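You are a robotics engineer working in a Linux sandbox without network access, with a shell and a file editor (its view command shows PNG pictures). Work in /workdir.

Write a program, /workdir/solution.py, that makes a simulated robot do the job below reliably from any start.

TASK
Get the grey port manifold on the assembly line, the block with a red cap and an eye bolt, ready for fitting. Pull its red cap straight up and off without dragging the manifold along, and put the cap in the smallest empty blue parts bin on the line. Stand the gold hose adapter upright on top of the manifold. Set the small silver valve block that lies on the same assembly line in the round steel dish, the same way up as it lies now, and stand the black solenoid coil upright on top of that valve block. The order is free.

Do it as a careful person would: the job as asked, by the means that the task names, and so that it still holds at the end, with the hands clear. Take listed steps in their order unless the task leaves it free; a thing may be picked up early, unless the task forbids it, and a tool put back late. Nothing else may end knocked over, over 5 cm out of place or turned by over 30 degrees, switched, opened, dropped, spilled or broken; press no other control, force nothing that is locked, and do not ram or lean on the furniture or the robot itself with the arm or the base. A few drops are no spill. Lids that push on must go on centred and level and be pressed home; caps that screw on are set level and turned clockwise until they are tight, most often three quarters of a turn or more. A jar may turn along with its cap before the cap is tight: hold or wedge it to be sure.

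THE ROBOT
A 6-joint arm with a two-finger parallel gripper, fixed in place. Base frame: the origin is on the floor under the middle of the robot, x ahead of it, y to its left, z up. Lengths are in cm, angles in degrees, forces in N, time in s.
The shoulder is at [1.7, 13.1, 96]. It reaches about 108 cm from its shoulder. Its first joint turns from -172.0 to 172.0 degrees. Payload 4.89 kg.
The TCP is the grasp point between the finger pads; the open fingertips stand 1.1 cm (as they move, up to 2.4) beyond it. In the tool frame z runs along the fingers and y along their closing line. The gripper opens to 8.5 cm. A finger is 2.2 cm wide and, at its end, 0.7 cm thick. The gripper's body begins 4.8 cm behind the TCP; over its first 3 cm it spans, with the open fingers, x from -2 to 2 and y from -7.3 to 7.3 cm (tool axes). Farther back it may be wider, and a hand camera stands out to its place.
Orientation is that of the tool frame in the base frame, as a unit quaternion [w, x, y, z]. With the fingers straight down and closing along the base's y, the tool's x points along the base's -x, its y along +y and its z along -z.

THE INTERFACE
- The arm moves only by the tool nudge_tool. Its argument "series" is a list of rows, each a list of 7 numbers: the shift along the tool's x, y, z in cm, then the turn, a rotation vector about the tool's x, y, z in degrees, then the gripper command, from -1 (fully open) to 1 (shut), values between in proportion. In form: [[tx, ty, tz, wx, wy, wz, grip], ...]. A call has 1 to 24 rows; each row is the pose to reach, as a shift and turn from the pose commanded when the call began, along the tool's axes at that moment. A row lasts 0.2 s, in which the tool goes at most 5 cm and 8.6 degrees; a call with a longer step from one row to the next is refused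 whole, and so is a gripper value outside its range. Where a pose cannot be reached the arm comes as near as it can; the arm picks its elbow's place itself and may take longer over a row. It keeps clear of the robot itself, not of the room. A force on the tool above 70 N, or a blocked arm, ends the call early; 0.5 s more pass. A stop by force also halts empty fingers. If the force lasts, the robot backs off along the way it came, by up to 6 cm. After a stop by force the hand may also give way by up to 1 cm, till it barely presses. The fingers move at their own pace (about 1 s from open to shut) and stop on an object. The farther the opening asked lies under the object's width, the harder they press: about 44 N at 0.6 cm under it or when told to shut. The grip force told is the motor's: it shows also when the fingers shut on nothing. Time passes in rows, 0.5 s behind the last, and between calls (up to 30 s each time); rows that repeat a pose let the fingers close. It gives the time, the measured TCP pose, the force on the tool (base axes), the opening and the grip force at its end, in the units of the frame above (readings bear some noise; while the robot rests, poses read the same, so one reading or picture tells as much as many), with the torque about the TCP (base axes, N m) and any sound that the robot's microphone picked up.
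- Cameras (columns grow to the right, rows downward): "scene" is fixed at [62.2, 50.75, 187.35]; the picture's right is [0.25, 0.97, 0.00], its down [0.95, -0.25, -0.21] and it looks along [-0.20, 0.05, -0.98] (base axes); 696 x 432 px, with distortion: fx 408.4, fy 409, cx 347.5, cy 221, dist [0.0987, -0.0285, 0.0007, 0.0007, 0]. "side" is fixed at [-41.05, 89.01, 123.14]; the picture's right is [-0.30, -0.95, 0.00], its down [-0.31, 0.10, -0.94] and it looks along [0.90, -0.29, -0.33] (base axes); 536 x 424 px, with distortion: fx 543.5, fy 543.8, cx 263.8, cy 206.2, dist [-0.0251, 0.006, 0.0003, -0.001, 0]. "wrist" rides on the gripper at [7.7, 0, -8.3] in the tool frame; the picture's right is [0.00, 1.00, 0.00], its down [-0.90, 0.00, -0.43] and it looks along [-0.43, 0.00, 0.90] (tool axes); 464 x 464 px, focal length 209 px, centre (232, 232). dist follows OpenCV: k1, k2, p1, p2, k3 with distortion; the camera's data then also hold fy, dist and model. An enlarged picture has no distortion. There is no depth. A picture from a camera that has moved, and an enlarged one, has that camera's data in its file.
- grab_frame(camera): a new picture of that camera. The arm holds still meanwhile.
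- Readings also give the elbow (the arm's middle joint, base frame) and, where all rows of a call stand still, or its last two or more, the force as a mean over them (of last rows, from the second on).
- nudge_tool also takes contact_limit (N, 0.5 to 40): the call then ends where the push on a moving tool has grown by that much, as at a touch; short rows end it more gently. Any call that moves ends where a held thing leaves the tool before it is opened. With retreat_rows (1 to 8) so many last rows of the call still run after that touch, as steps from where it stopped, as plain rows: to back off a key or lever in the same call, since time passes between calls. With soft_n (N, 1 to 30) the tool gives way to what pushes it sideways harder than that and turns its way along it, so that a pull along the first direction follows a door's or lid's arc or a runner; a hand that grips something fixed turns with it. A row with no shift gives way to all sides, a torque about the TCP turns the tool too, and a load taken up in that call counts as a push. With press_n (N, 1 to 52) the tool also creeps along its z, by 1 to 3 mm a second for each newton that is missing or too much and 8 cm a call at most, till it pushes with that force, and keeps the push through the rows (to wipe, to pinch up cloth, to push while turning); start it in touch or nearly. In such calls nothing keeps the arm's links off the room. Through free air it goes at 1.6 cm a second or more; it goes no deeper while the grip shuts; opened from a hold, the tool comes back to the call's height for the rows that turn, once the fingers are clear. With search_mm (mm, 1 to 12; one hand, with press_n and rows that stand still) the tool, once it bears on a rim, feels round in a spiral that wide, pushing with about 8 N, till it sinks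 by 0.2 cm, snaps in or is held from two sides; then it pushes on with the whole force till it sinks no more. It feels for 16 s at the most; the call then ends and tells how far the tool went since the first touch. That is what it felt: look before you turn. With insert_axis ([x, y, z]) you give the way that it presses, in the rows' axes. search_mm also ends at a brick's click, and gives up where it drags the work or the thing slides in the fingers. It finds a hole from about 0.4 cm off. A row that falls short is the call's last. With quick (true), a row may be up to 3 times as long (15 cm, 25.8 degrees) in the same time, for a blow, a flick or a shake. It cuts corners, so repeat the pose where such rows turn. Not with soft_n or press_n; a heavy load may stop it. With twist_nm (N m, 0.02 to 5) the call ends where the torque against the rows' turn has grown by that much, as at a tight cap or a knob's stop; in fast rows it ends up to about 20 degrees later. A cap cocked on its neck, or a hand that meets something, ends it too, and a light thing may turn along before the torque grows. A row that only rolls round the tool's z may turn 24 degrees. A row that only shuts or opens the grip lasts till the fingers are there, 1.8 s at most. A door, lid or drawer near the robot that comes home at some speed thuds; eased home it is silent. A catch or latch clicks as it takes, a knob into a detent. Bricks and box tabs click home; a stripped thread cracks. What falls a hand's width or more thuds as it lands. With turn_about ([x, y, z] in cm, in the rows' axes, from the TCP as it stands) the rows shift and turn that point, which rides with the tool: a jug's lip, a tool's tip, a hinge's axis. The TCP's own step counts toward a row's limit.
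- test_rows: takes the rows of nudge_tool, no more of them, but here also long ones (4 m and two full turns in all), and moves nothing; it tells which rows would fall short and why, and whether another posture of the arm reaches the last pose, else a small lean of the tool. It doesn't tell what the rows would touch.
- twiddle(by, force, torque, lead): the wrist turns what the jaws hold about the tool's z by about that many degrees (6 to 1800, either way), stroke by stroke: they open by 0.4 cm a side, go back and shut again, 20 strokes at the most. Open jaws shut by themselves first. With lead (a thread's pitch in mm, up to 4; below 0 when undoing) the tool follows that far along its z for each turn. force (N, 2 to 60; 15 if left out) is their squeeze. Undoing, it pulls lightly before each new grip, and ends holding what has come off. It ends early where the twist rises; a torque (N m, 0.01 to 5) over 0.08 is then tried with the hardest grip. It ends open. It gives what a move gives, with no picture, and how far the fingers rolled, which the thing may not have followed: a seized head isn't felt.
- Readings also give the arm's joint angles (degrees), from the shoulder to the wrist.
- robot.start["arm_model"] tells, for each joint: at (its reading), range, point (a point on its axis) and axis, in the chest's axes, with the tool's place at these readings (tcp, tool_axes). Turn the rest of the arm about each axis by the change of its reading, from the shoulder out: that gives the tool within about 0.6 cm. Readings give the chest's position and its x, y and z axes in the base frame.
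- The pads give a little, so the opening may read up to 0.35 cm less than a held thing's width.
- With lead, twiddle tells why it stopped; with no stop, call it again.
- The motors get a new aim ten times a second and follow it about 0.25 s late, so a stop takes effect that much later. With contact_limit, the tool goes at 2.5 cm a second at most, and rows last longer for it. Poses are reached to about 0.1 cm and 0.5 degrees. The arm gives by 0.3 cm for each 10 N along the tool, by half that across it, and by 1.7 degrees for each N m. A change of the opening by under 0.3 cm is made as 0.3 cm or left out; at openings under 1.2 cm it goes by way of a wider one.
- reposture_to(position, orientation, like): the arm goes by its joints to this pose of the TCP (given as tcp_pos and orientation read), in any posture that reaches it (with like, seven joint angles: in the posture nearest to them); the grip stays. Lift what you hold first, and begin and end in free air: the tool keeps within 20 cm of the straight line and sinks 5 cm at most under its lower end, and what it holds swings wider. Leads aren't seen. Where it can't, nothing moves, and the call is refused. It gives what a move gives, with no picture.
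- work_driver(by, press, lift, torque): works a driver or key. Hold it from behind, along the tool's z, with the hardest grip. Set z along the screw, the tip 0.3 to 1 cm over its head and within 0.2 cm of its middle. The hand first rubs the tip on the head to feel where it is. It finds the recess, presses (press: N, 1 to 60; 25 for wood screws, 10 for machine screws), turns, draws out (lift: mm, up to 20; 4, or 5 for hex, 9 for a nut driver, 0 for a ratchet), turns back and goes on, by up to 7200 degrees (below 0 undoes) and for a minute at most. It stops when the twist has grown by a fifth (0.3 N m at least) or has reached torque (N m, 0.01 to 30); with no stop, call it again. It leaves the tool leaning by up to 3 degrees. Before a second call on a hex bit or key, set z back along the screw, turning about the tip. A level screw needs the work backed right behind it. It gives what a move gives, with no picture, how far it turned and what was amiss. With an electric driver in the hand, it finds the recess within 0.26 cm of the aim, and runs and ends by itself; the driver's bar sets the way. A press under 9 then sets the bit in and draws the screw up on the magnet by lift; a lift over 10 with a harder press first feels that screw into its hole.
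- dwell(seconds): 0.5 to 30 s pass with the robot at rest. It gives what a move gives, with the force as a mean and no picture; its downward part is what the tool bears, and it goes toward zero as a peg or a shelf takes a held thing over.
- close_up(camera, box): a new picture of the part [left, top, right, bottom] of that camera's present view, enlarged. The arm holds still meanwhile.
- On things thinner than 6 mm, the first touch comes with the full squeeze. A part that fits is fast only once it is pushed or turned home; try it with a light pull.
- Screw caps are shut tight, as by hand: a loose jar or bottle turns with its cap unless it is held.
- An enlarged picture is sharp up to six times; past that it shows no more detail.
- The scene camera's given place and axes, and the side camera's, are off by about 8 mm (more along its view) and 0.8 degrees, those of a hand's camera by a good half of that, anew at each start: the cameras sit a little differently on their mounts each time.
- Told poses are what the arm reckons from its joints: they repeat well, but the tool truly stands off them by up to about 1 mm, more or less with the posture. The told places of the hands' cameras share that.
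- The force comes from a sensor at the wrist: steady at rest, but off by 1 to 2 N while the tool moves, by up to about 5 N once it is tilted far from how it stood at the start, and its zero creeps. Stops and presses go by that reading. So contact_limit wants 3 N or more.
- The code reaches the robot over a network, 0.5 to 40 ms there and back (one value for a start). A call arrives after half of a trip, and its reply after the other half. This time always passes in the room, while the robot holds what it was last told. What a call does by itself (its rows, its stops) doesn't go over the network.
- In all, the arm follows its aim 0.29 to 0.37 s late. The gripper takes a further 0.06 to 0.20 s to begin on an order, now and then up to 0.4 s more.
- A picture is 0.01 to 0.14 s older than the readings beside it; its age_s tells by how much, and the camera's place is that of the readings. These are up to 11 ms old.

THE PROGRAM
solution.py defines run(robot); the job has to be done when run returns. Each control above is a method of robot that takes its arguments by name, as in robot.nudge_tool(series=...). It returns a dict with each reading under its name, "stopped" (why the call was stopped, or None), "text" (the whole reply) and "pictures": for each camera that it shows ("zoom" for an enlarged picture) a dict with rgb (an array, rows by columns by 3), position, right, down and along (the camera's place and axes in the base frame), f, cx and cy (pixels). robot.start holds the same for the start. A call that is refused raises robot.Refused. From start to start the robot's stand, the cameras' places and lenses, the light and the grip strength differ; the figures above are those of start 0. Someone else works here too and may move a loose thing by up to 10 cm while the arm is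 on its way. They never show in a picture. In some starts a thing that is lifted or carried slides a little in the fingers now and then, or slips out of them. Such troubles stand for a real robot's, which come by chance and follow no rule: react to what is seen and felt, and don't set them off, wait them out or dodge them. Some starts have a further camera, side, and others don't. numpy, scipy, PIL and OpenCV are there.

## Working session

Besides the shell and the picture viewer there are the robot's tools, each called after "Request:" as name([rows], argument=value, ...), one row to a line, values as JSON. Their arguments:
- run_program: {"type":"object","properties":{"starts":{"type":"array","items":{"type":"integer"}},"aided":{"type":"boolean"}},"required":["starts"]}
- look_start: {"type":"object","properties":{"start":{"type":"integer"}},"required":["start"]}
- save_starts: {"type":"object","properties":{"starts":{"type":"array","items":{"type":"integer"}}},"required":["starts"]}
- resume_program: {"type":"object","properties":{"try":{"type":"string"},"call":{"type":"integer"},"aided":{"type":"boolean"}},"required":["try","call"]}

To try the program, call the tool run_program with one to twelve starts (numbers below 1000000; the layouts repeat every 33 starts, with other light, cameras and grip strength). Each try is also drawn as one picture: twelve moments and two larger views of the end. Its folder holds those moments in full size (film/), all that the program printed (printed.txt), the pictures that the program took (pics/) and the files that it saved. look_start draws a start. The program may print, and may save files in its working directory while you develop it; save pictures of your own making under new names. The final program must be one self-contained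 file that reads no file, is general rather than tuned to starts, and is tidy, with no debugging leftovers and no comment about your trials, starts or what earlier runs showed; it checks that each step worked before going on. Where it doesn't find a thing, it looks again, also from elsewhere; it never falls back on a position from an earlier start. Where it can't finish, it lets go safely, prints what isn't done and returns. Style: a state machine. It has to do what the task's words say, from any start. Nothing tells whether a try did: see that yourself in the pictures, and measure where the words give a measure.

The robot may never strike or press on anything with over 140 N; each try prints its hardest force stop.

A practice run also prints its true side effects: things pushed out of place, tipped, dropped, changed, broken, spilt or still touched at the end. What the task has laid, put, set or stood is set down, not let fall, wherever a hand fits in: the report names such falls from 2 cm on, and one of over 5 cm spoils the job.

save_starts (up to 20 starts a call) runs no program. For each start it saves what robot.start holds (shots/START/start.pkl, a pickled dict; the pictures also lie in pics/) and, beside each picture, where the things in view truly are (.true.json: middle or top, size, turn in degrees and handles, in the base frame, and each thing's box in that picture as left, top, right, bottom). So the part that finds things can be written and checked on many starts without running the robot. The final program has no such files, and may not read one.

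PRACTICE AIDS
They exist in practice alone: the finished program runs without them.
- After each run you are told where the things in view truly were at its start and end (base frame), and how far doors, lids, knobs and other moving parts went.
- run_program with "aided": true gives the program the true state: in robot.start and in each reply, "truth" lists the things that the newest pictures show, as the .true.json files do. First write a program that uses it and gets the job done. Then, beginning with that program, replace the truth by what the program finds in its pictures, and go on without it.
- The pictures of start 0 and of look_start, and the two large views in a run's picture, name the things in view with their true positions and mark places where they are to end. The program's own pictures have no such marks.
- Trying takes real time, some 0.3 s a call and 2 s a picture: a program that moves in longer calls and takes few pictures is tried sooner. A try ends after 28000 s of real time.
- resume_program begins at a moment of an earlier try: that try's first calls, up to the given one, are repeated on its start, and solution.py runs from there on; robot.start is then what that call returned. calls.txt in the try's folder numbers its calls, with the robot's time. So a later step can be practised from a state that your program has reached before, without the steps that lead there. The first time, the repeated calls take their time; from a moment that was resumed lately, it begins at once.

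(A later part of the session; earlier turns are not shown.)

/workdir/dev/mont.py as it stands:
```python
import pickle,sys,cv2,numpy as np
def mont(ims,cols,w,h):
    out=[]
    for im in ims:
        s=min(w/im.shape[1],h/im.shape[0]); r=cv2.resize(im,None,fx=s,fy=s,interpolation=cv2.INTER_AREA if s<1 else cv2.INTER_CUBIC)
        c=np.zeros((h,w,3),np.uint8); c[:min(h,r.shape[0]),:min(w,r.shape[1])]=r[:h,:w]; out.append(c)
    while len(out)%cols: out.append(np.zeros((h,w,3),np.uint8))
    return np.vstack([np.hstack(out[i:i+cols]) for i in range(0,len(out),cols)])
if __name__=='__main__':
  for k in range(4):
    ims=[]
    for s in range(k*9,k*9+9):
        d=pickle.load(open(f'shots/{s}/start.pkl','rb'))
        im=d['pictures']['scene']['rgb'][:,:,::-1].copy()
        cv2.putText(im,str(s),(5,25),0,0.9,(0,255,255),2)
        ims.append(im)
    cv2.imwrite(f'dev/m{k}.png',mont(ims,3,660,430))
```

View /workdir/dev/m0.png

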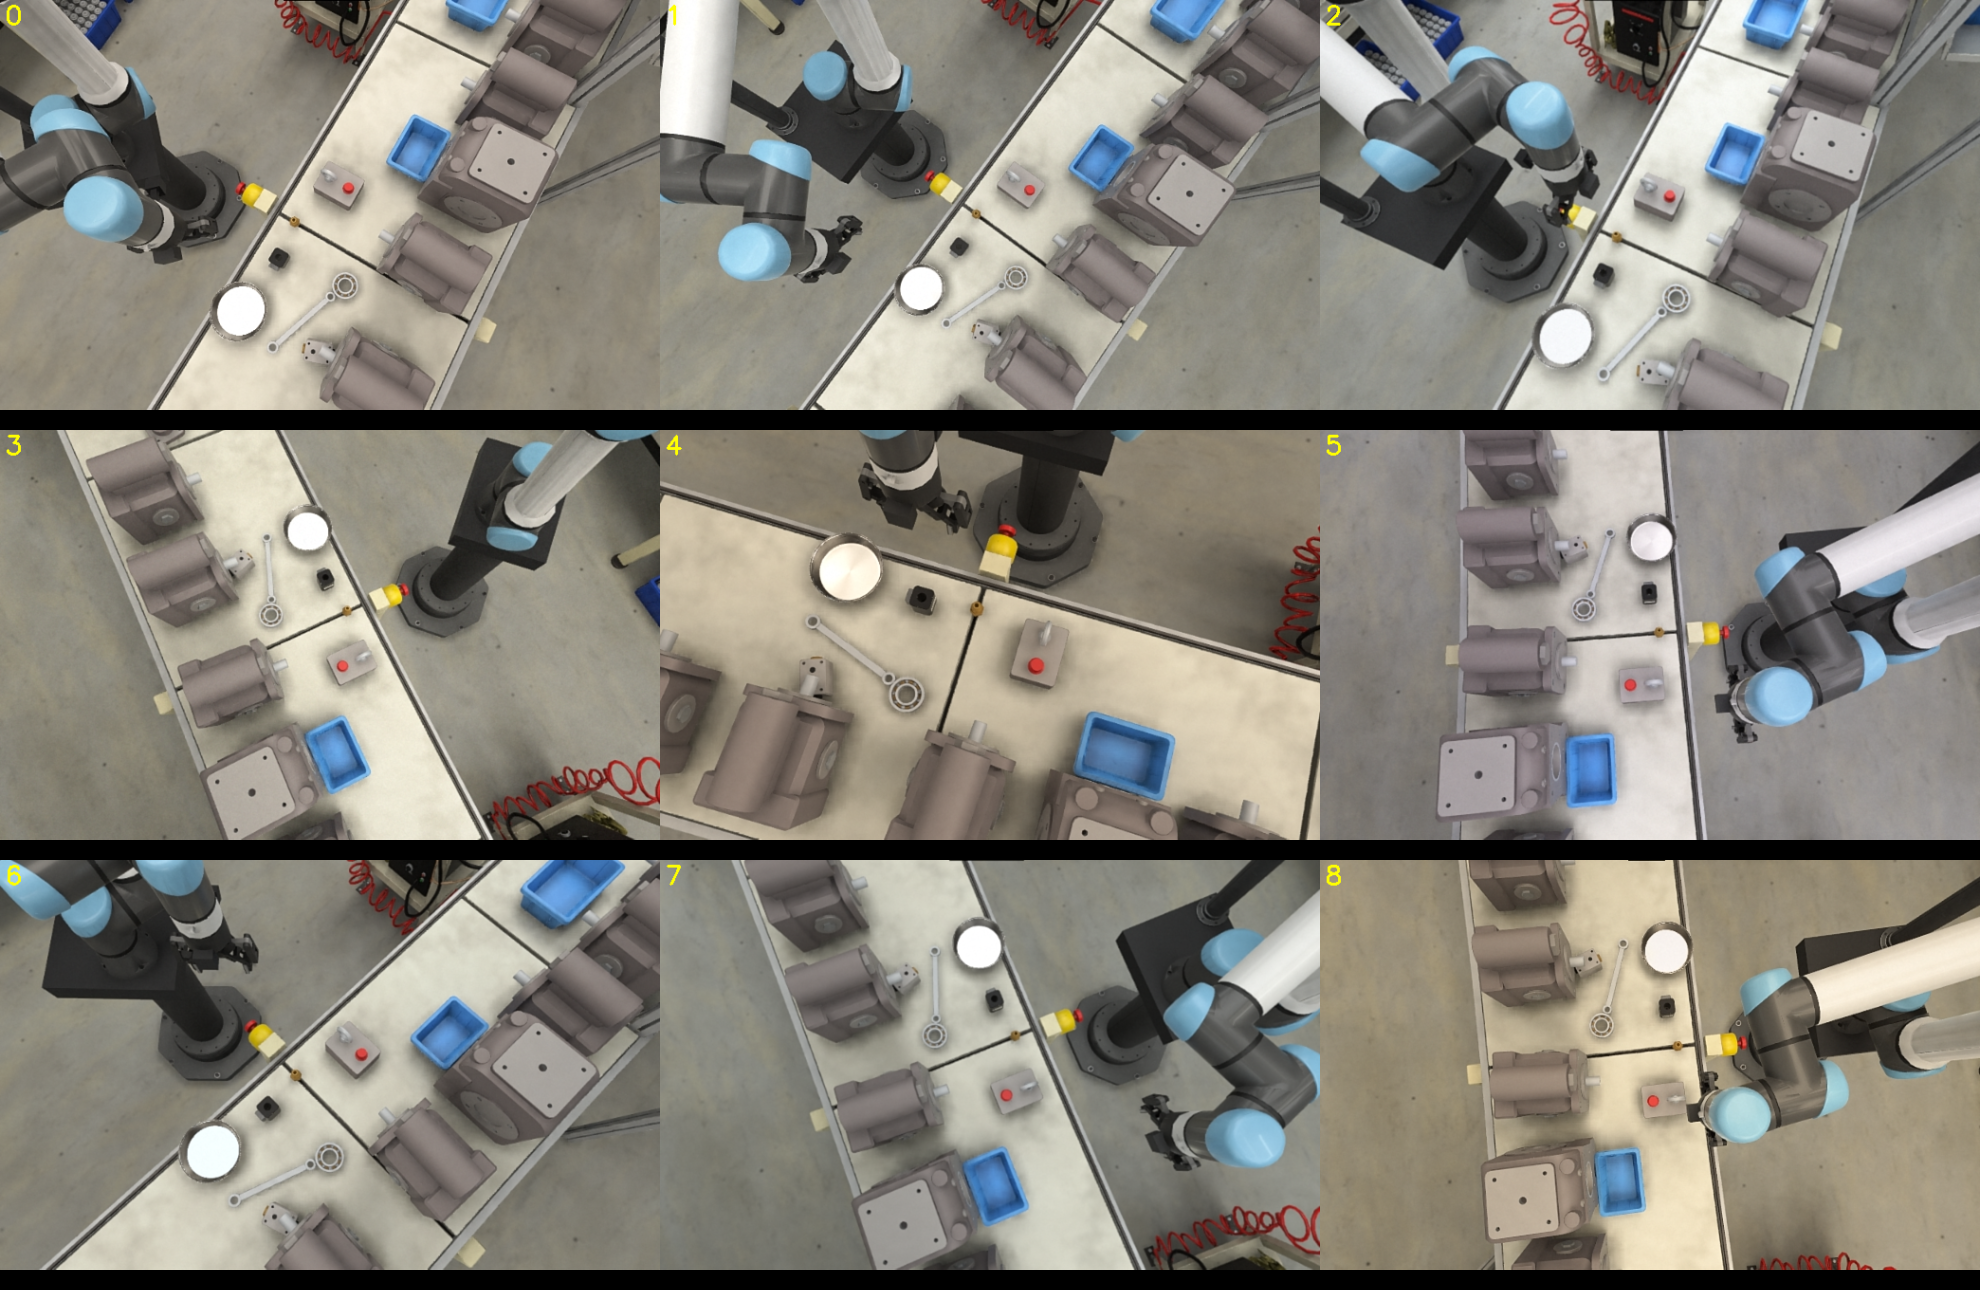

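```bash
cd /workdir; cat > dev/summ2.py <<'E'
import json,pickle,glob,os,sys
import numpy as np
def truth(s):
    th={}
    for c in ('scene','wrist','side'):
        f=f'shots/{s}/pics/000_{c}.true.json'
        if os.path.exists(f):
            for t in json.load(open(f))['things']:
                th.setdefault(t['name'],t)
    return th
if __name__=='__main__':
  names=set()
  for s in range(40):
    th=truth(s); names|=set(th)
    m=th['port manifold']; a=np.radians(m['yaw']); R=np.array([[np.cos(a),np.sin(a)],[-np.sin(a),np.cos(a)]])
    o=f"{s:2d} M{m['centre']} {m['yaw']:6.1f} "
    for n in ['parts bin','hose adapter','valve block','steel parts dish','new solenoid coil']:
        if n in th:
            r=R@(np.array(th[n]['centre'][:2])-m['centre'][:2]); o+=f" | {n[:6]} {r[0]:5.1f} {r[1]:5.1f} {th[n]['yaw']-m['yaw']:4.0f}"
        else: o+=' | none'
    print(o)
  print(names)
E
python3 dev/summ2.py
```

```text
 0 M[33.2, 61.5, 80.8]   45.0  | parts   14.5  20.4    0 | hose a  -5.9 -15.0    0 | valve   17.4 -41.4   20 | steel   -5.9 -43.0    0 | new so  -4.0 -26.6    0
 1 M[62.0, 10.0, 80.8]    0.0  | parts   14.5  20.5    0 | hose a  -6.0 -15.0    0 | valve   17.3 -41.4   20 | steel   -6.0 -43.0    0 | new so  -4.0 -26.6    0
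 2 M[62.0, 20.0, 80.8]    0.0  | parts   14.5  20.5    0 | hose a  -6.0 -15.0    0 | valve   17.3 -41.4   20 | steel   -6.0 -43.0    0 | new so  -4.0 -26.6    0
 3 M[33.2, 61.5, 80.8]   45.0  | parts   14.5  20.4    0 | hose a  -5.9 -15.0    0 | valve   17.4 -41.4   20 | steel   -5.9 -43.0    0 | new so  -4.0 -26.6    0
 4 M[62.0, 10.0, 80.8]    0.0  | parts   14.5  20.5    0 | hose a  -6.0 -15.0    0 | valve   17.3 -41.4   20 | steel   -6.0 -43.0    0 | new so  -4.0 -26.6    0
 5 M[62.0, 20.0, 80.8]    0.0  | parts   14.5  20.5    0 | hose a  -6.0 -15.0    0 | valve   17.3 -41.4   20 | steel   -6.0 -43.0    0 | new so  -4.0 -26.6    0
 6 M[33.2, 61.5, 80.8]   45.0  | parts   14.5  20.4    0 | hose a  -5.9 -15.0    0 | valve   17.4 -41.4   20 | steel   -5.9 -43.0    0 | new so  -4.0 -26.6    0
 7 M[62.0, 10.0, 80.8]    0.0  | parts   14.5  20.5    0 | hose a  -6.0 -15.0    0 | valve   17.3 -41.4   20 | steel   -6.0 -43.0    0 | new so  -4.0 -26.6    0
 8 M[62.0, 20.0, 80.8]    0.0  | parts   14.5  20.5    0 | hose a  -6.0 -15.0    0 | valve   17.3 -41.4   20 | steel   -6.0 -43.0    0 | new so  -4.0 -26.6    0
 9 M[33.2, 61.5, 80.8]   45.0  | parts   14.5  20.4    0 | hose a  -5.9 -15.0    0 | valve   17.3 -41.4   20 | steel   -5.9 -43.0    0 | new so  -4.0 -26.6    0
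10 M[62.0, 10.0, 80.8]    0.0  | parts   14.5  20.5    0 | hose a  -6.0 -15.0    0 | valve   17.3 -41.4   20 | steel   -6.0 -43.0    0 | new so  -4.0 -26.6    0
11 M[62.0, 20.0, 80.8]    0.0  | parts   14.5  20.5    0 | hose a  -6.0 -15.0    0 | valve   17.3 -41.4   20 | steel   -6.0 -43.0    0 | new so  -4.0 -26.6    0
12 M[33.2, 61.5, 80.8]   45.0  | parts   14.5  20.4    0 | hose a  -5.9 -15.0    0 | valve   17.4 -41.4   20 | steel   -5.9 -43.0    0 | new so  -4.0 -26.6    0
13 M[62.0, 10.0, 80.8]    0.0  | parts   14.5  20.5    0 | hose a  -6.0 -15.0    0 | valve   17.3 -41.4   20 | steel   -6.0 -43.0    0 | new so  -4.0 -26.6    0
14 M[62.0, 20.0, 80.8]    0.0  | parts   14.5  20.5    0 | hose a  -6.0 -15.0    0 | valve   17.3 -41.4   20 | steel   -6.0 -43.0    0 | new so  -4.0 -26.6    0
15 M[33.2, 61.5, 80.8]   45.0  | parts   14.5  20.4    0 | hose a  -5.9 -15.0    0 | valve   17.4 -41.4   20 | steel   -5.9 -43.0    0 | new so  -4.0 -26.6    0
16 M[62.0, 10.0, 80.8]    0.0  | parts   14.5  20.5    0 | hose a  -6.0 -15.0    0 | valve   17.3 -41.4   20 | steel   -6.0 -43.0    0 | new so  -4.0 -26.6    0
17 M[62.0, 20.0, 80.8]    0.0  | parts   14.5  20.5    0 | hose a  -6.0 -15.0    0 | valve   17.3 -41.4   20 | steel   -6.0 -43.0    0 | new so  -4.0 -26.6    0
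18 M[33.2, 61.5, 80.8]   45.0  | parts   14.5  20.4    0 | hose a  -5.9 -15.0    0 | valve   17.3 -41.4   20 | steel   -5.9 -43.0    0 | new so  -4.0 -26.6    0
19 M[62.0, 10.0, 80.8]    0.0  | parts   14.5  20.5    0 | hose a  -6.0 -15.0    0 | valve   17.3 -41.4   20 | steel   -6.0 -43.0    0 | new so  -4.0 -26.6    0
20 M[62.0, 20.0, 80.8]    0.0  | parts   14.5  20.5    0 | hose a  -6.0 -15.0    0 | valve   17.3 -41.4   20 | steel   -6.0 -43.0    0 | new so  -4.0 -26.6    0
21 M[62.0, 10.0, 80.8]    0.0  | parts   14.5  20.5    0 | hose a  -6.0 -15.0    0 | valve   17.3 -41.4   20 | steel   -6.0 -43.0    0 | new so  -4.0 -26.6    0
22 M[62.0, 20.0, 80.8]    0.0  | parts   14.5  20.5    0 | hose a  -6.0 -15.0    0 | valve   17.3 -41.4   20 | steel   -6.0 -43.0    0 | new so  -4.0 -26.6    0
23 M[62.0, 10.0, 80.8]    0.0  | parts   14.5  20.5    0 | hose a  -6.0 -15.0    0 | valve   17.3 -41.4   20 | steel   -6.0 -43.0    0 | new so  -4.0 -26.6    0
24 M[62.0, 20.0, 80.8]    0.0  | parts   14.5  20.5    0 | hose a  -6.0 -15.0    0 | valve   17.3 -41.4   20 | steel   -6.0 -43.0    0 | new so  -4.0 -26.6    0
25 M[62.0, 10.0, 80.8]    0.0  | parts   14.5  20.5    0 | hose a  -6.0 -15.0    0 | valve   17.3 -41.4   20 | steel   -6.0 -43.0    0 | new so  -4.0 -26.6    0
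26 M[62.0, 20.0, 80.8]    0.0  | parts   14.5  20.5    0 | hose a  -6.0 -15.0    0 | valve   17.3 -41.4   20 | steel   -6.0 -43.0    0 | new so  -4.0 -26.6    0
27 M[62.0, 10.0, 80.8]    0.0  | parts   14.5  20.5    0 | hose a  -6.0 -15.0    0 | valve   17.3 -41.4   20 | steel   -6.0 -43.0    0 | new so  -4.0 -26.6    0
28 M[62.0, 20.0, 80.8]    0.0  | parts   14.5  20.5    0 | hose a  -6.0 -15.0    0 | valve   17.3 -41.4   20 | steel   -6.0 -43.0    0 | new so  -4.0 -26.6    0
29 M[62.0, 20.0, 80.8]    0.0  | parts   14.5  20.5    0 | hose a  -6.0 -15.0    0 | valve   17.3 -41.4   20 | steel   -6.0 -43.0    0 | new so  -4.0 -26.6    0
30 M[62.0, 20.0, 80.8]    0.0  | parts   14.5  20.5    0 | hose a  -6.0 -15.0    0 | valve   17.3 -41.4   20 | steel   -6.0 -43.0    0 | new so  -4.0 -26.6    0
31 M[62.0, 20.0, 80.8]    0.0  | parts   14.5  20.5    0 | hose a  -6.0 -15.0    0 | valve   17.3 -41.4   20 | steel   -6.0 -43.0    0 | new so  -4.0 -26.6    0
32 M[62.0, 20.0, 80.8]    0.0  | parts   14.5  20.5    0 | hose a  -6.0 -15.0    0 | valve   17.3 -41.4   20 | steel   -6.0 -43.0    0 | new so  -4.0 -26.6    0
33 M[33.2, 61.5, 80.8]   45.0  | parts   14.5  20.4    0 | hose a  -5.9 -15.0    0 | valve   17.4 -41.4   20 | steel   -5.9 -43.0    0 | new so  -4.0 -26.6    0
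34 M[62.0, 10.0, 80.8]    0.0  | parts   14.5  20.5    0 | hose a  -6.0 -15.0    0 | valve   17.3 -41.4   20 | steel   -6.0 -43.0    0 | new so  -4.0 -26.6    0
35 M[62.0, 20.0, 80.8]    0.0  | parts   14.5  20.5    0 | hose a  -6.0 -15.0    0 | valve   17.3 -41.4   20 | steel   -6.0 -43.0    0 | new so  -4.0 -26.6    0
36 M[33.2, 61.5, 80.8]   45.0  | parts   14.5  20.4    0 | hose a  -5.9 -15.0    0 | valve   17.4 -41.4   20 | steel   -5.9 -43.0    0 | new so  -4.0 -26.6    0
37 M[62.0, 10.0, 80.8]    0.0  | parts   14.5  20.5    0 | hose a  -6.0 -15.0    0 | valve   17.3 -41.4   20 | steel   -6.0 -43.0    0 | new so  -4.0 -26.6    0
38 M[62.0, 20.0, 80.8]    0.0  | parts   14.5  20.5    0 | hose a  -6.0 -15.0    0 | valve   17.3 -41.4   20 | steel   -6.0 -43.0    0 | new so  -4.0 -26.6    0
39 M[33.2, 61.5, 80.8]   45.0  | parts   14.5  20.4    0 | hose a  -5.9 -15.0    0 | valve   17.4 -41.4   20 | steel   -5.9 -43.0    0 | new so  -4.0 -26.6    0
{'hose adapter', 'valve block', 'port cap', 'parts bin', 'ring spanner', 'ball bearing', 'lifting eye bolt', 'steel parts dish', 'assembly line stop button', 'new solenoid coil', 'port manifold', 'pump body'}
```

Request:
look_start(start=2)

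```text
time_s: 0.0
tcp_pos: [52.55, 0.08, 111.82]
orientation: [0.001, 0.001, 1.0, 0.0]
contact_force: [0.0, 0.0, 0.0]
wrist_torque: [0.0, 0.0, 0.0]
grip_width: 8.51
grasp_force: 0.2
joint angles: [-16.6, -6.2, 0.0, 99.5, 93.3, 90.0, -16.6]
elbow: [1.79, 1.98, 138.3]
chest position: [-0.01, -0.01, 96.02]
chest axes: [[1.0, 0.0, 0.0], [0.0, 1.0, 0.0], [0.0, 0.0, 1.0]]
pictures: runs/003_start2/pics/000_scene.png, runs/003_start2/pics/000_wrist.png, runs/003_start2/pics/000_side.png
```

View /workdir/runs/003_start2/pics/000_side.png

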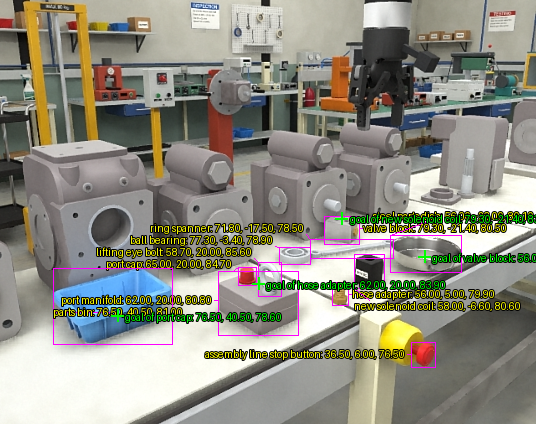

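```bash
cd /workdir; python3 - <<'E'
import sys; sys.path.insert(0,'dev')
from mont import *
ims=[]
for s in range(0,12):
    d=pickle.load(open(f'shots/{s}/start.pkl','rb'))
    im=d['pictures']['side']['rgb'][:,:,::-1].copy()
    cv2.putText(im,str(s),(5,25),0,0.9,(0,255,255),2)
    ims.append(im)
cv2.imwrite('dev/ms.png',mont(ims,4,500,400))
ims=[]
for s in range(0,12):
    d=pickle.load(open(f'shots/{s}/start.pkl','rb'))
    im=d['pictures']['wrist']['rgb'][:,:,::-1].copy()
    cv2.putText(im,str(s),(5,25),0,0.9,(0,255,255),2)
    ims.append(im)
cv2.imwrite('dev/mw.png',mont(ims,4,464,464))
E
```

```text
(no output)
```

View /workdir/dev/ms.png

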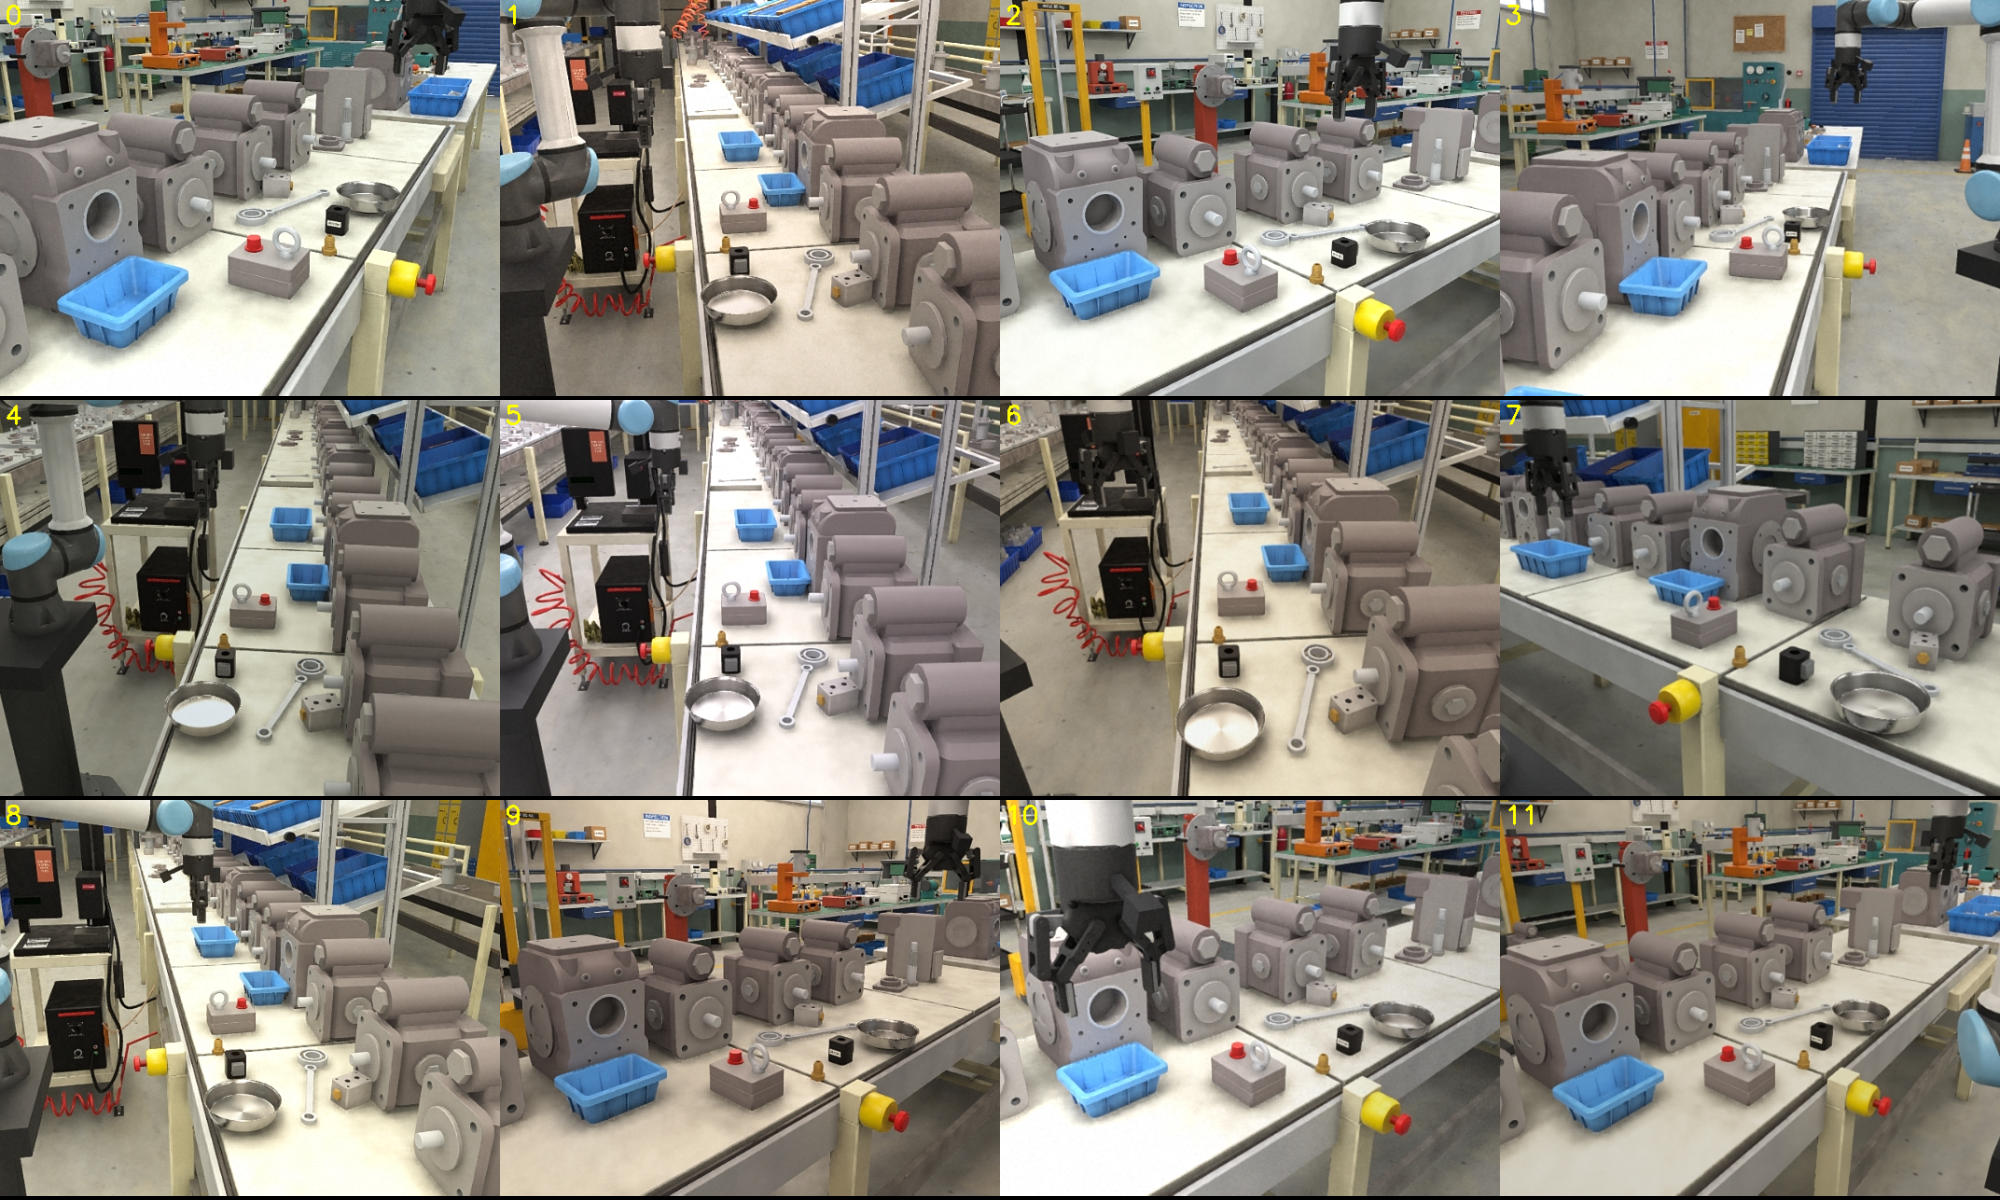

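View /workdir/dev/mw.png

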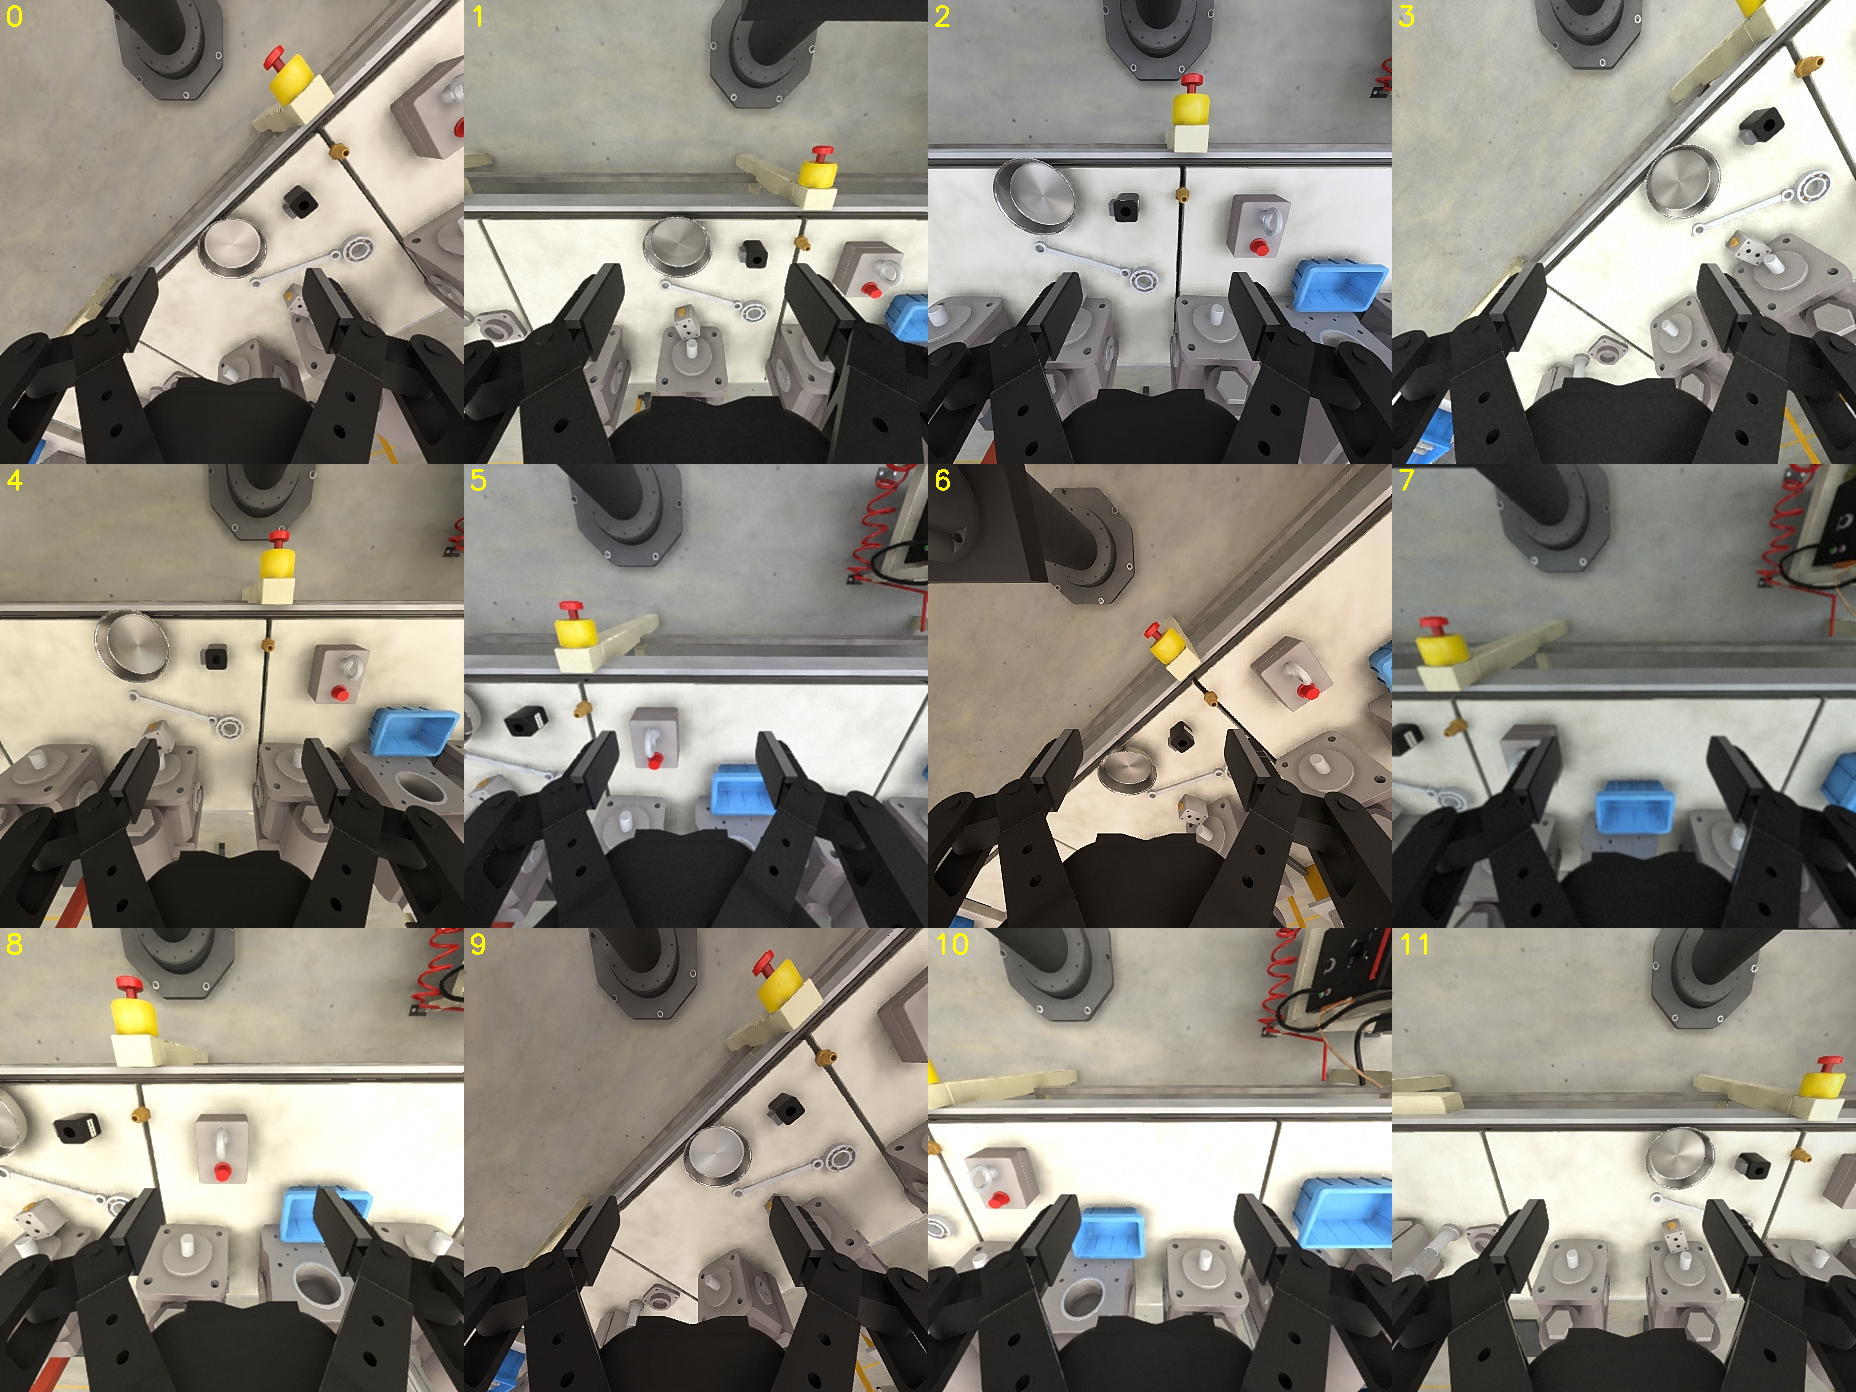

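```bash
cd /workdir; python3 - <<'E'
import pickle,numpy as np
from scipy.spatial.transform import Rotation as Ro
np.set_printoptions(precision=3,suppress=True)
for s in range(12):
    d=pickle.load(open(f'shots/{s}/start.pkl','rb'))
    q=d['orientation']; R=Ro.from_quat(q[1:]+q[:1]).as_matrix(); w=d['pictures']['wrist']
    print(s,R.T@(w['position']-d['tcp_pos']),R.T@w['right'],R.T@w['along'],w['f'],w['cx'],w['cy'], 'dist' in w)
E
cat > dev/lib0.py <<'E'
import numpy as np, pickle, time
from scipy.spatial.transform import Rotation as Ro
np.set_printoptions(precision=2,suppress=True)
def quatR(q): return Ro.from_quat([q[1],q[2],q[3],q[0]]).as_matrix()
def toolR(yaw,tilt=0.0):
    R0=np.array([[-1,0,0],[0,1,0],[0,0,-1.]])
    return Ro.from_euler('z',yaw,degrees=True).as_matrix()@Ro.from_euler('y',-tilt,degrees=True).as_matrix()@R0
class A:
    def __init__(s,robot):
        s.r=robot; s.grip=-1; s.upd(robot.start); s.log=[]
    def upd(s,d):
        s.d=d; s.p=np.array(d['tcp_pos']); s.R=quatR(d['orientation'])
    def move(s,p,R=None,step=4.0,ang=7.0,**kw):
        R=s.R if R is None else R
        for it in range(6):
            dp=s.R.T@(np.array(p)-s.p); w=Ro.from_matrix(s.R.T@R).as_rotvec(degrees=True)
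            if it and np.linalg.norm(dp)<0.15 and np.linalg.norm(w)<0.5: break
            n=max(1,int(np.ceil(max(np.linalg.norm(dp)/step,np.linalg.norm(w)/ang))))
            rows=[[*map(float,dp*k/n),*map(float,w*k/n),s.grip] for k in range(1,min(n,24)+1)]
            s.upd(s.r.nudge_tool(series=rows,**kw))
            if s.d['stopped']: print('STOP',s.d['text']); break
        return s.d
    def setgrip(s,g):
        s.grip=g; s.upd(s.r.nudge_tool(series=[[0,0,0,0,0,0,g]]))
        return s.d
    def snap(s,tag,cam='wrist',box=None):
        d=s.r.grab_frame(camera=cam) if box is None else s.r.close_up(camera=cam,box=[int(b) for b in box])
        pic=list(d['pictures'].values())[0]
        s.log.append(dict(tag=tag,cam=cam,box=box,pic=pic,p=s.p.copy(),R=s.R.copy(),truth=d.get('truth'),grip=s.d['grip_width']))
        s.last=d
        return pic
    def save(s,name='log.pkl'): pickle.dump(s.log,open(name,'wb'))
def proj(pic,P):
    q=np.array(P)-pic['position']; z=q@pic['along']
    return np.array([pic['cx']+pic['f']*(q@pic['right'])/z,pic['cy']+pic['f']*(q@pic['down'])/z]),z
E
cat dev/lib0.py > solution.py; cat >> solution.py <<'E'
def run(robot):
    a=A(robot)
    print(robot.start.keys())
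    T={t['name']:t for t in (robot.start['truth'] if isinstance(robot.start['truth'],list) else robot.start['truth']['things'])}
    def zoom(tag,P,rad):
        pic=a.snap(tag)
        u,z=proj(pic,P); h=max(39,pic['f']*rad/z)
        u=np.clip(u,h,464-h)
        z=a.snap(tag+'_z',box=[u[0]-h,u[1]-h,u[0]+h,u[1]+h])
    t0=time.time()
    d=a.move([52,0,108]); print(d['text'], list(d['pictures']))
    for n,rad in (('hose adapter',3.5),('new solenoid coil',5),('port manifold',9),('steel parts dish',10)):
        c=np.array(T[n]['centre'])
        for yaw,off in ((0,[6,0]),(60,[-2,-3]),(-60,[-2,3])):
            a.move([c[0]+off[0],c[1]+off[1],97],toolR(yaw))
            zoom(n,c,rad)
    print(a.last['text'],{k:v for k,v in a.log[-1]['pic'].items() if k!='rgb'},a.log[-1]['pic']['rgb'].shape)
    c=np.array(T['valve block']['centre'])
    for yaw,tilt,p in ((0,20,[70,-21,98]),(40,20,[70,-30,98]),(-40,20,[70,-12,98]),(20,30,[70,-25,92])):
        a.move(p,toolR(yaw,tilt)); print(a.d['joint angles'])
        zoom('valve',c+[1,0,3],10)
    a.move([60,0,105],toolR(0))
    a.move([68,40,103],toolR(0,10))
    zoom('bin',T['parts bin']['centre'],12)
    for cam in ('scene','side'):
        pic=a.snap('fix',cam)
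        for n in ('valve block','port manifold'):
            u,z=proj(pic,T[n]['centre']); h=50
            a.snap('fix_z',cam,[u[0]-h,u[1]-h,u[0]+h,u[1]+h])
            print(a.log[-1]['pic']['rgb'].shape)
    a.save()
E
```

```text
0 [ 7.773  0.05  -8.316] [0.001 1.    0.   ] [-0.43   0.     0.903] 209.0 232.0 232.0 False
1 [ 7.77 -0.04 -8.26] [-0.001  1.     0.   ] [-0.43  -0.001  0.903] 209.0 232.0 232.0 False
2 [ 7.784  0.084 -8.296] [0.    1.    0.001] [-0.428 -0.001  0.904] 209.0 232.0 232.0 False
3 [ 7.67 -0.1  -8.28] [ 0.001  1.    -0.001] [-0.431  0.002  0.902] 209.0 232.0 232.0 False
4 [ 7.743 -0.01  -8.306] [-0.  1.  0.] [-0.431 -0.001  0.903] 209.0 232.0 232.0 False
5 [ 7.654  0.091 -8.315] [0.001 1.    0.   ] [-0.43   0.     0.903] 209.0 232.0 232.0 False
6 [ 7.783 -0.04  -8.306] [0.001 1.    0.   ] [-0.429 -0.     0.903] 209.0 232.0 232.0 False
7 [ 7.597  0.    -8.315] [ 0.001  1.    -0.001] [-0.431  0.001  0.902] 209.0 232.0 232.0 False
8 [ 7.56  0.03 -8.32] [ 0.     1.    -0.002] [-0.429  0.002  0.903] 209.0 232.0 232.0 False
9 [ 7.743  0.    -8.296] [-0.001  1.     0.001] [-0.429 -0.002  0.903] 209.0 232.0 232.0 False
10 [ 7.757  0.035 -8.325] [ 0.001  1.    -0.001] [-0.431  0.002  0.903] 209.0 232.0 232.0 False
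11 [ 7.68 -0.06 -8.32] [-0.001  1.    -0.002] [-0.429  0.001  0.903] 209.0 232.0 232.0 False
```

Request:
run_program(starts=[2], aided=true)

```text
start 2: the program ran to its end; ended at 58 s after 61 calls; force stops 0; side effects: none; picture: runs/004_start2/film.png
truly, at the start (base frame, cm): port manifold middle [62.0, 20.0, 80.8], turned 0.0 degrees; port cap middle [65.0, 20.0, 84.7], turned 0.0 degrees; parts bin middle [76.5, 40.5, 81.0], turned 0.0 degrees; hose adapter middle [56.0, 5.0, 79.9], turned 0.0 degrees; valve block middle [79.3, -21.4, 80.5], turned 20.0 degrees; steel parts dish middle [56.0, -23.0, 80.1], turned 0.0 degrees; new solenoid coil middle [58.0, -6.6, 80.6], turned 0.0 degrees; lifting eye bolt middle [58.7, 20.0, 85.6], turned 0.0 degrees; assembly line stop button middle [36.5, 6.0, 76.5], slid to 0.0 (shut 0.0, open 1.0); ball bearing middle [77.3, -3.4, 78.9], turned 0.0 degrees; ring spanner middle [71.8, -17.5, 78.5], turned 70.0 degrees
truly, at the end (base frame, cm): port manifold middle [62.0, 20.0, 80.8], turned 0.0 degrees; port cap middle [65.0, 20.0, 84.7], turned 0.0 degrees; parts bin middle [76.5, 40.5, 81.0], turned 0.0 degrees; hose adapter middle [56.0, 5.0, 79.9], turned 0.0 degrees; valve block middle [79.3, -21.4, 80.5], turned 20.0 degrees; steel parts dish middle [56.0, -23.0, 80.1], turned 0.0 degrees; new solenoid coil middle [58.0, -6.6, 80.6], turned 0.0 degrees; lifting eye bolt middle [58.7, 20.0, 85.6], turned 0.0 degrees; pump casing middle [94.0, 37.0, 92.0], turned -90.0 degrees; pump body middle [90.4, 62.1, 90.7], turned -93.0 degrees; pump body middle [91.0, 12.1, 90.7], turned -93.0 degrees
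truly, parts that move: assembly line stop button slides from 0 (shut) to 10 (open) mm: 0 at the start, 0 to 0 on the way, 0 at the end
dict_keys(['stopped', 'text', 'time_s', 'tcp_pos', 'orientation', 'contact_force', 'wrist_torque', 'grip_width', 'grasp_force', 'joint angles', 'elbow', 'chest position', 'chest axes', 'truth', 'pictures', 'arm_model'])
time_s: 1.4
tcp_pos: [51.95, 0.03, 107.98]
orientation: [0.001, 0.001, 1.0, 0.0]
contact_force: [-0.1, -0.2, 0.2]
wrist_torque: [0.0, -0.01, 0.0]
grip_width: 8.51
grasp_force: 0.1
joint angles: [-16.9, -6.5, 0.0, 105.3, 98.9, 90.0, -16.8]
elbow: [1.6, 2.11, 138.19]
joints allow a turn about the tool's z of: [190.0, -150.0]
chest position: [-0.01, -0.01, 96.02]
chest axes: [[1.0, 0.0, 0.0], [0.0, 1.0, 0.0], [0.0, 0.0, 1.0]] []
3.05 times; it has an f, cx and cy of its own {'position': array([ 50.12, -13.26, 105.32]), 'right': array([ 0.86,  0.5 , -0.01]), 'down': array([ 0.46, -0.78,  0.43]), 'along': array([ 0.21, -0.37, -0.9 ]), 'f': 638.1, 'cx': 225.9, 'cy': 244.2, 'age_s': 0.019} (464, 464, 3)
[-33.6, 18.9, 0.0, 98.9, 134.7, 79.2, -31.8]
[-42.9, 27.3, 0.0, 82.9, 112.8, 70.1, -82.6]
[-19.9, 17.4, 0.0, 101.6, 137.9, 96.8, 18.9]
[-41.9, 25.3, 0.0, 102.6, 143.0, 63.7, -58.7]
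(434, 696, 3)
(434, 696, 3)
(421, 536, 3)
(421, 536, 3)
```

```bash
cd /workdir; ls runs/004_start2 runs/004_start2/pics | head -30; cat runs/004_start2/calls.txt | head -8; python3 - <<'E'
import sys; sys.path.insert(0,'dev')
from mont import *
L=pickle.load(open('runs/004_start2/log.pkl','rb'))
ims=[]
for i,l in enumerate(L):
    if l['tag'].endswith('_z'):
        im=l['pic']['rgb'][:,:,::-1].copy(); cv2.putText(im,str(i),(5,25),0,0.9,(0,255,255),2); ims.append(im)
cv2.imwrite('dev/a.png',mont(ims[:12],3,464,464))
cv2.imwrite('dev/b.png',mont(ims[12:],3,600,464))
seen={}
for l in L:
    for t in l['truth'] or []: seen[t['name']+str(t['centre'])]=t
for t in seen.values(): print({k:v for k,v in t.items() if k!='box'})
E
```

```text
runs/004_start2:
calls.txt
film
film.png
log.pkl
pics
printed.txt
solution.py

runs/004_start2/pics:
000_scene.json
000_scene.png
000_side.json
000_side.png
000_wrist.json
000_wrist.png
003_wrist.json
003_wrist.png
004_zoom.json
004_zoom.png
007_wrist.json
007_wrist.png
008_zoom.json
008_zoom.png
010_wrist.json
010_wrist.png
011_zoom.json
011_zoom.png
014_wrist.json
014_wrist.png
1 1.4 s nudge_tool
2 2.9 s nudge_tool
3 2.9 s grab_frame
4 3.0 s close_up
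5 5.4 s nudge_tool
6 5.5 s grab_frame
7 5.5 s close_up
8 9.8 s nudge_tool
{'name': 'port manifold', 'centre': [62.0, 20.0, 80.8], 'size': [12.0, 9.0, 5.6], 'yaw': 0.0, 'tilt': 0, 'foot_top_z': [78.0, 83.6]}
{'name': 'port cap', 'centre': [65.0, 20.0, 84.7], 'size': [3.3, 3.2, 2.2], 'yaw': 0.0, 'tilt': 0, 'foot_top_z': [83.6, 85.8]}
{'name': 'parts bin', 'centre': [76.5, 40.5, 81.0], 'size': [12.5, 17.0, 6.0], 'yaw': 0.0, 'tilt': 0, 'foot_top_z': [78.0, 84.0]}
{'name': 'hose adapter', 'centre': [56.0, 5.0, 79.9], 'size': [3.1, 2.7, 3.8], 'yaw': 0.0, 'tilt': 0, 'foot_top_z': [78.0, 81.8]}
{'name': 'valve block', 'centre': [79.3, -21.4, 80.5], 'size': [7.0, 5.0, 5.0], 'yaw': 20.0, 'tilt': 0, 'foot_top_z': [78.0, 83.0]}
{'name': 'steel parts dish', 'centre': [56.0, -23.0, 80.1], 'size': [15.0, 14.6, 4.2], 'yaw': 0.0, 'tilt': 0, 'foot_top_z': [78.0, 82.2]}
{'name': 'new solenoid coil', 'centre': [58.0, -6.6, 80.6], 'size': [4.4, 5.6, 5.2], 'yaw': 0.0, 'tilt': 0, 'foot_top_z': [78.0, 83.2]}
{'name': 'lifting eye bolt', 'centre': [58.7, 20.0, 85.6], 'size': [5.8, 2.6, 7.9], 'yaw': 0.0, 'tilt': 0, 'foot_top_z': [81.6, 89.5]}
{'name': 'ball bearing', 'centre': [77.3, -3.4, 78.9], 'size': [7.2, 7.2, 1.7], 'yaw': 0.0, 'tilt': 0, 'foot_top_z': [78.0, 79.7]}
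{'name': 'ring spanner', 'centre': [71.8, -17.5, 78.5], 'size': [23.0, 3.2, 1.1], 'yaw': 70.0, 'tilt': 0, 'foot_top_z': [78.0, 79.1]}
{'name': 'assembly line stop button', 'centre': [36.5, 6.0, 76.5], 'handles': [[36.5, 6.0, 76.5]], 'moves': 'slides', 'axis': [1.0, 0.0, 0.0], 'now': 0.0, 'shut_open': [0.0, 1.0]}
{'name': 'pump body', 'centre': [91.0, 12.1, 90.7], 'size': [16.4, 25.0, 25.5], 'yaw': -93.0, 'tilt': 0, 'foot_top_z': [78.0, 103.5]}
{'name': 'pump body', 'centre': [91.8, -20.0, 90.7], 'size': [16.4, 25.0, 25.5], 'yaw': -90.0, 'tilt': 0, 'foot_top_z': [78.0, 103.5]}
{'name': 'pump casing', 'centre': [94.0, 37.0, 92.0], 'size': [17.4, 22.0, 28.0], 'yaw': -90.0, 'tilt': 0, 'foot_top_z': [78.0, 106.0]}
{'name': 'pump body', 'centre': [91.2, -48.0, 90.7], 'size': [16.4, 25.0, 25.5], 'yaw': -91.0, 'tilt': 0, 'foot_top_z': [78.0, 103.5]}
{'name': 'pump body', 'centre': [90.4, 62.1, 90.7], 'size': [16.4, 25.0, 25.5], 'yaw': -93.0, 'tilt': 0, 'foot_top_z': [78.0, 103.5]}
```

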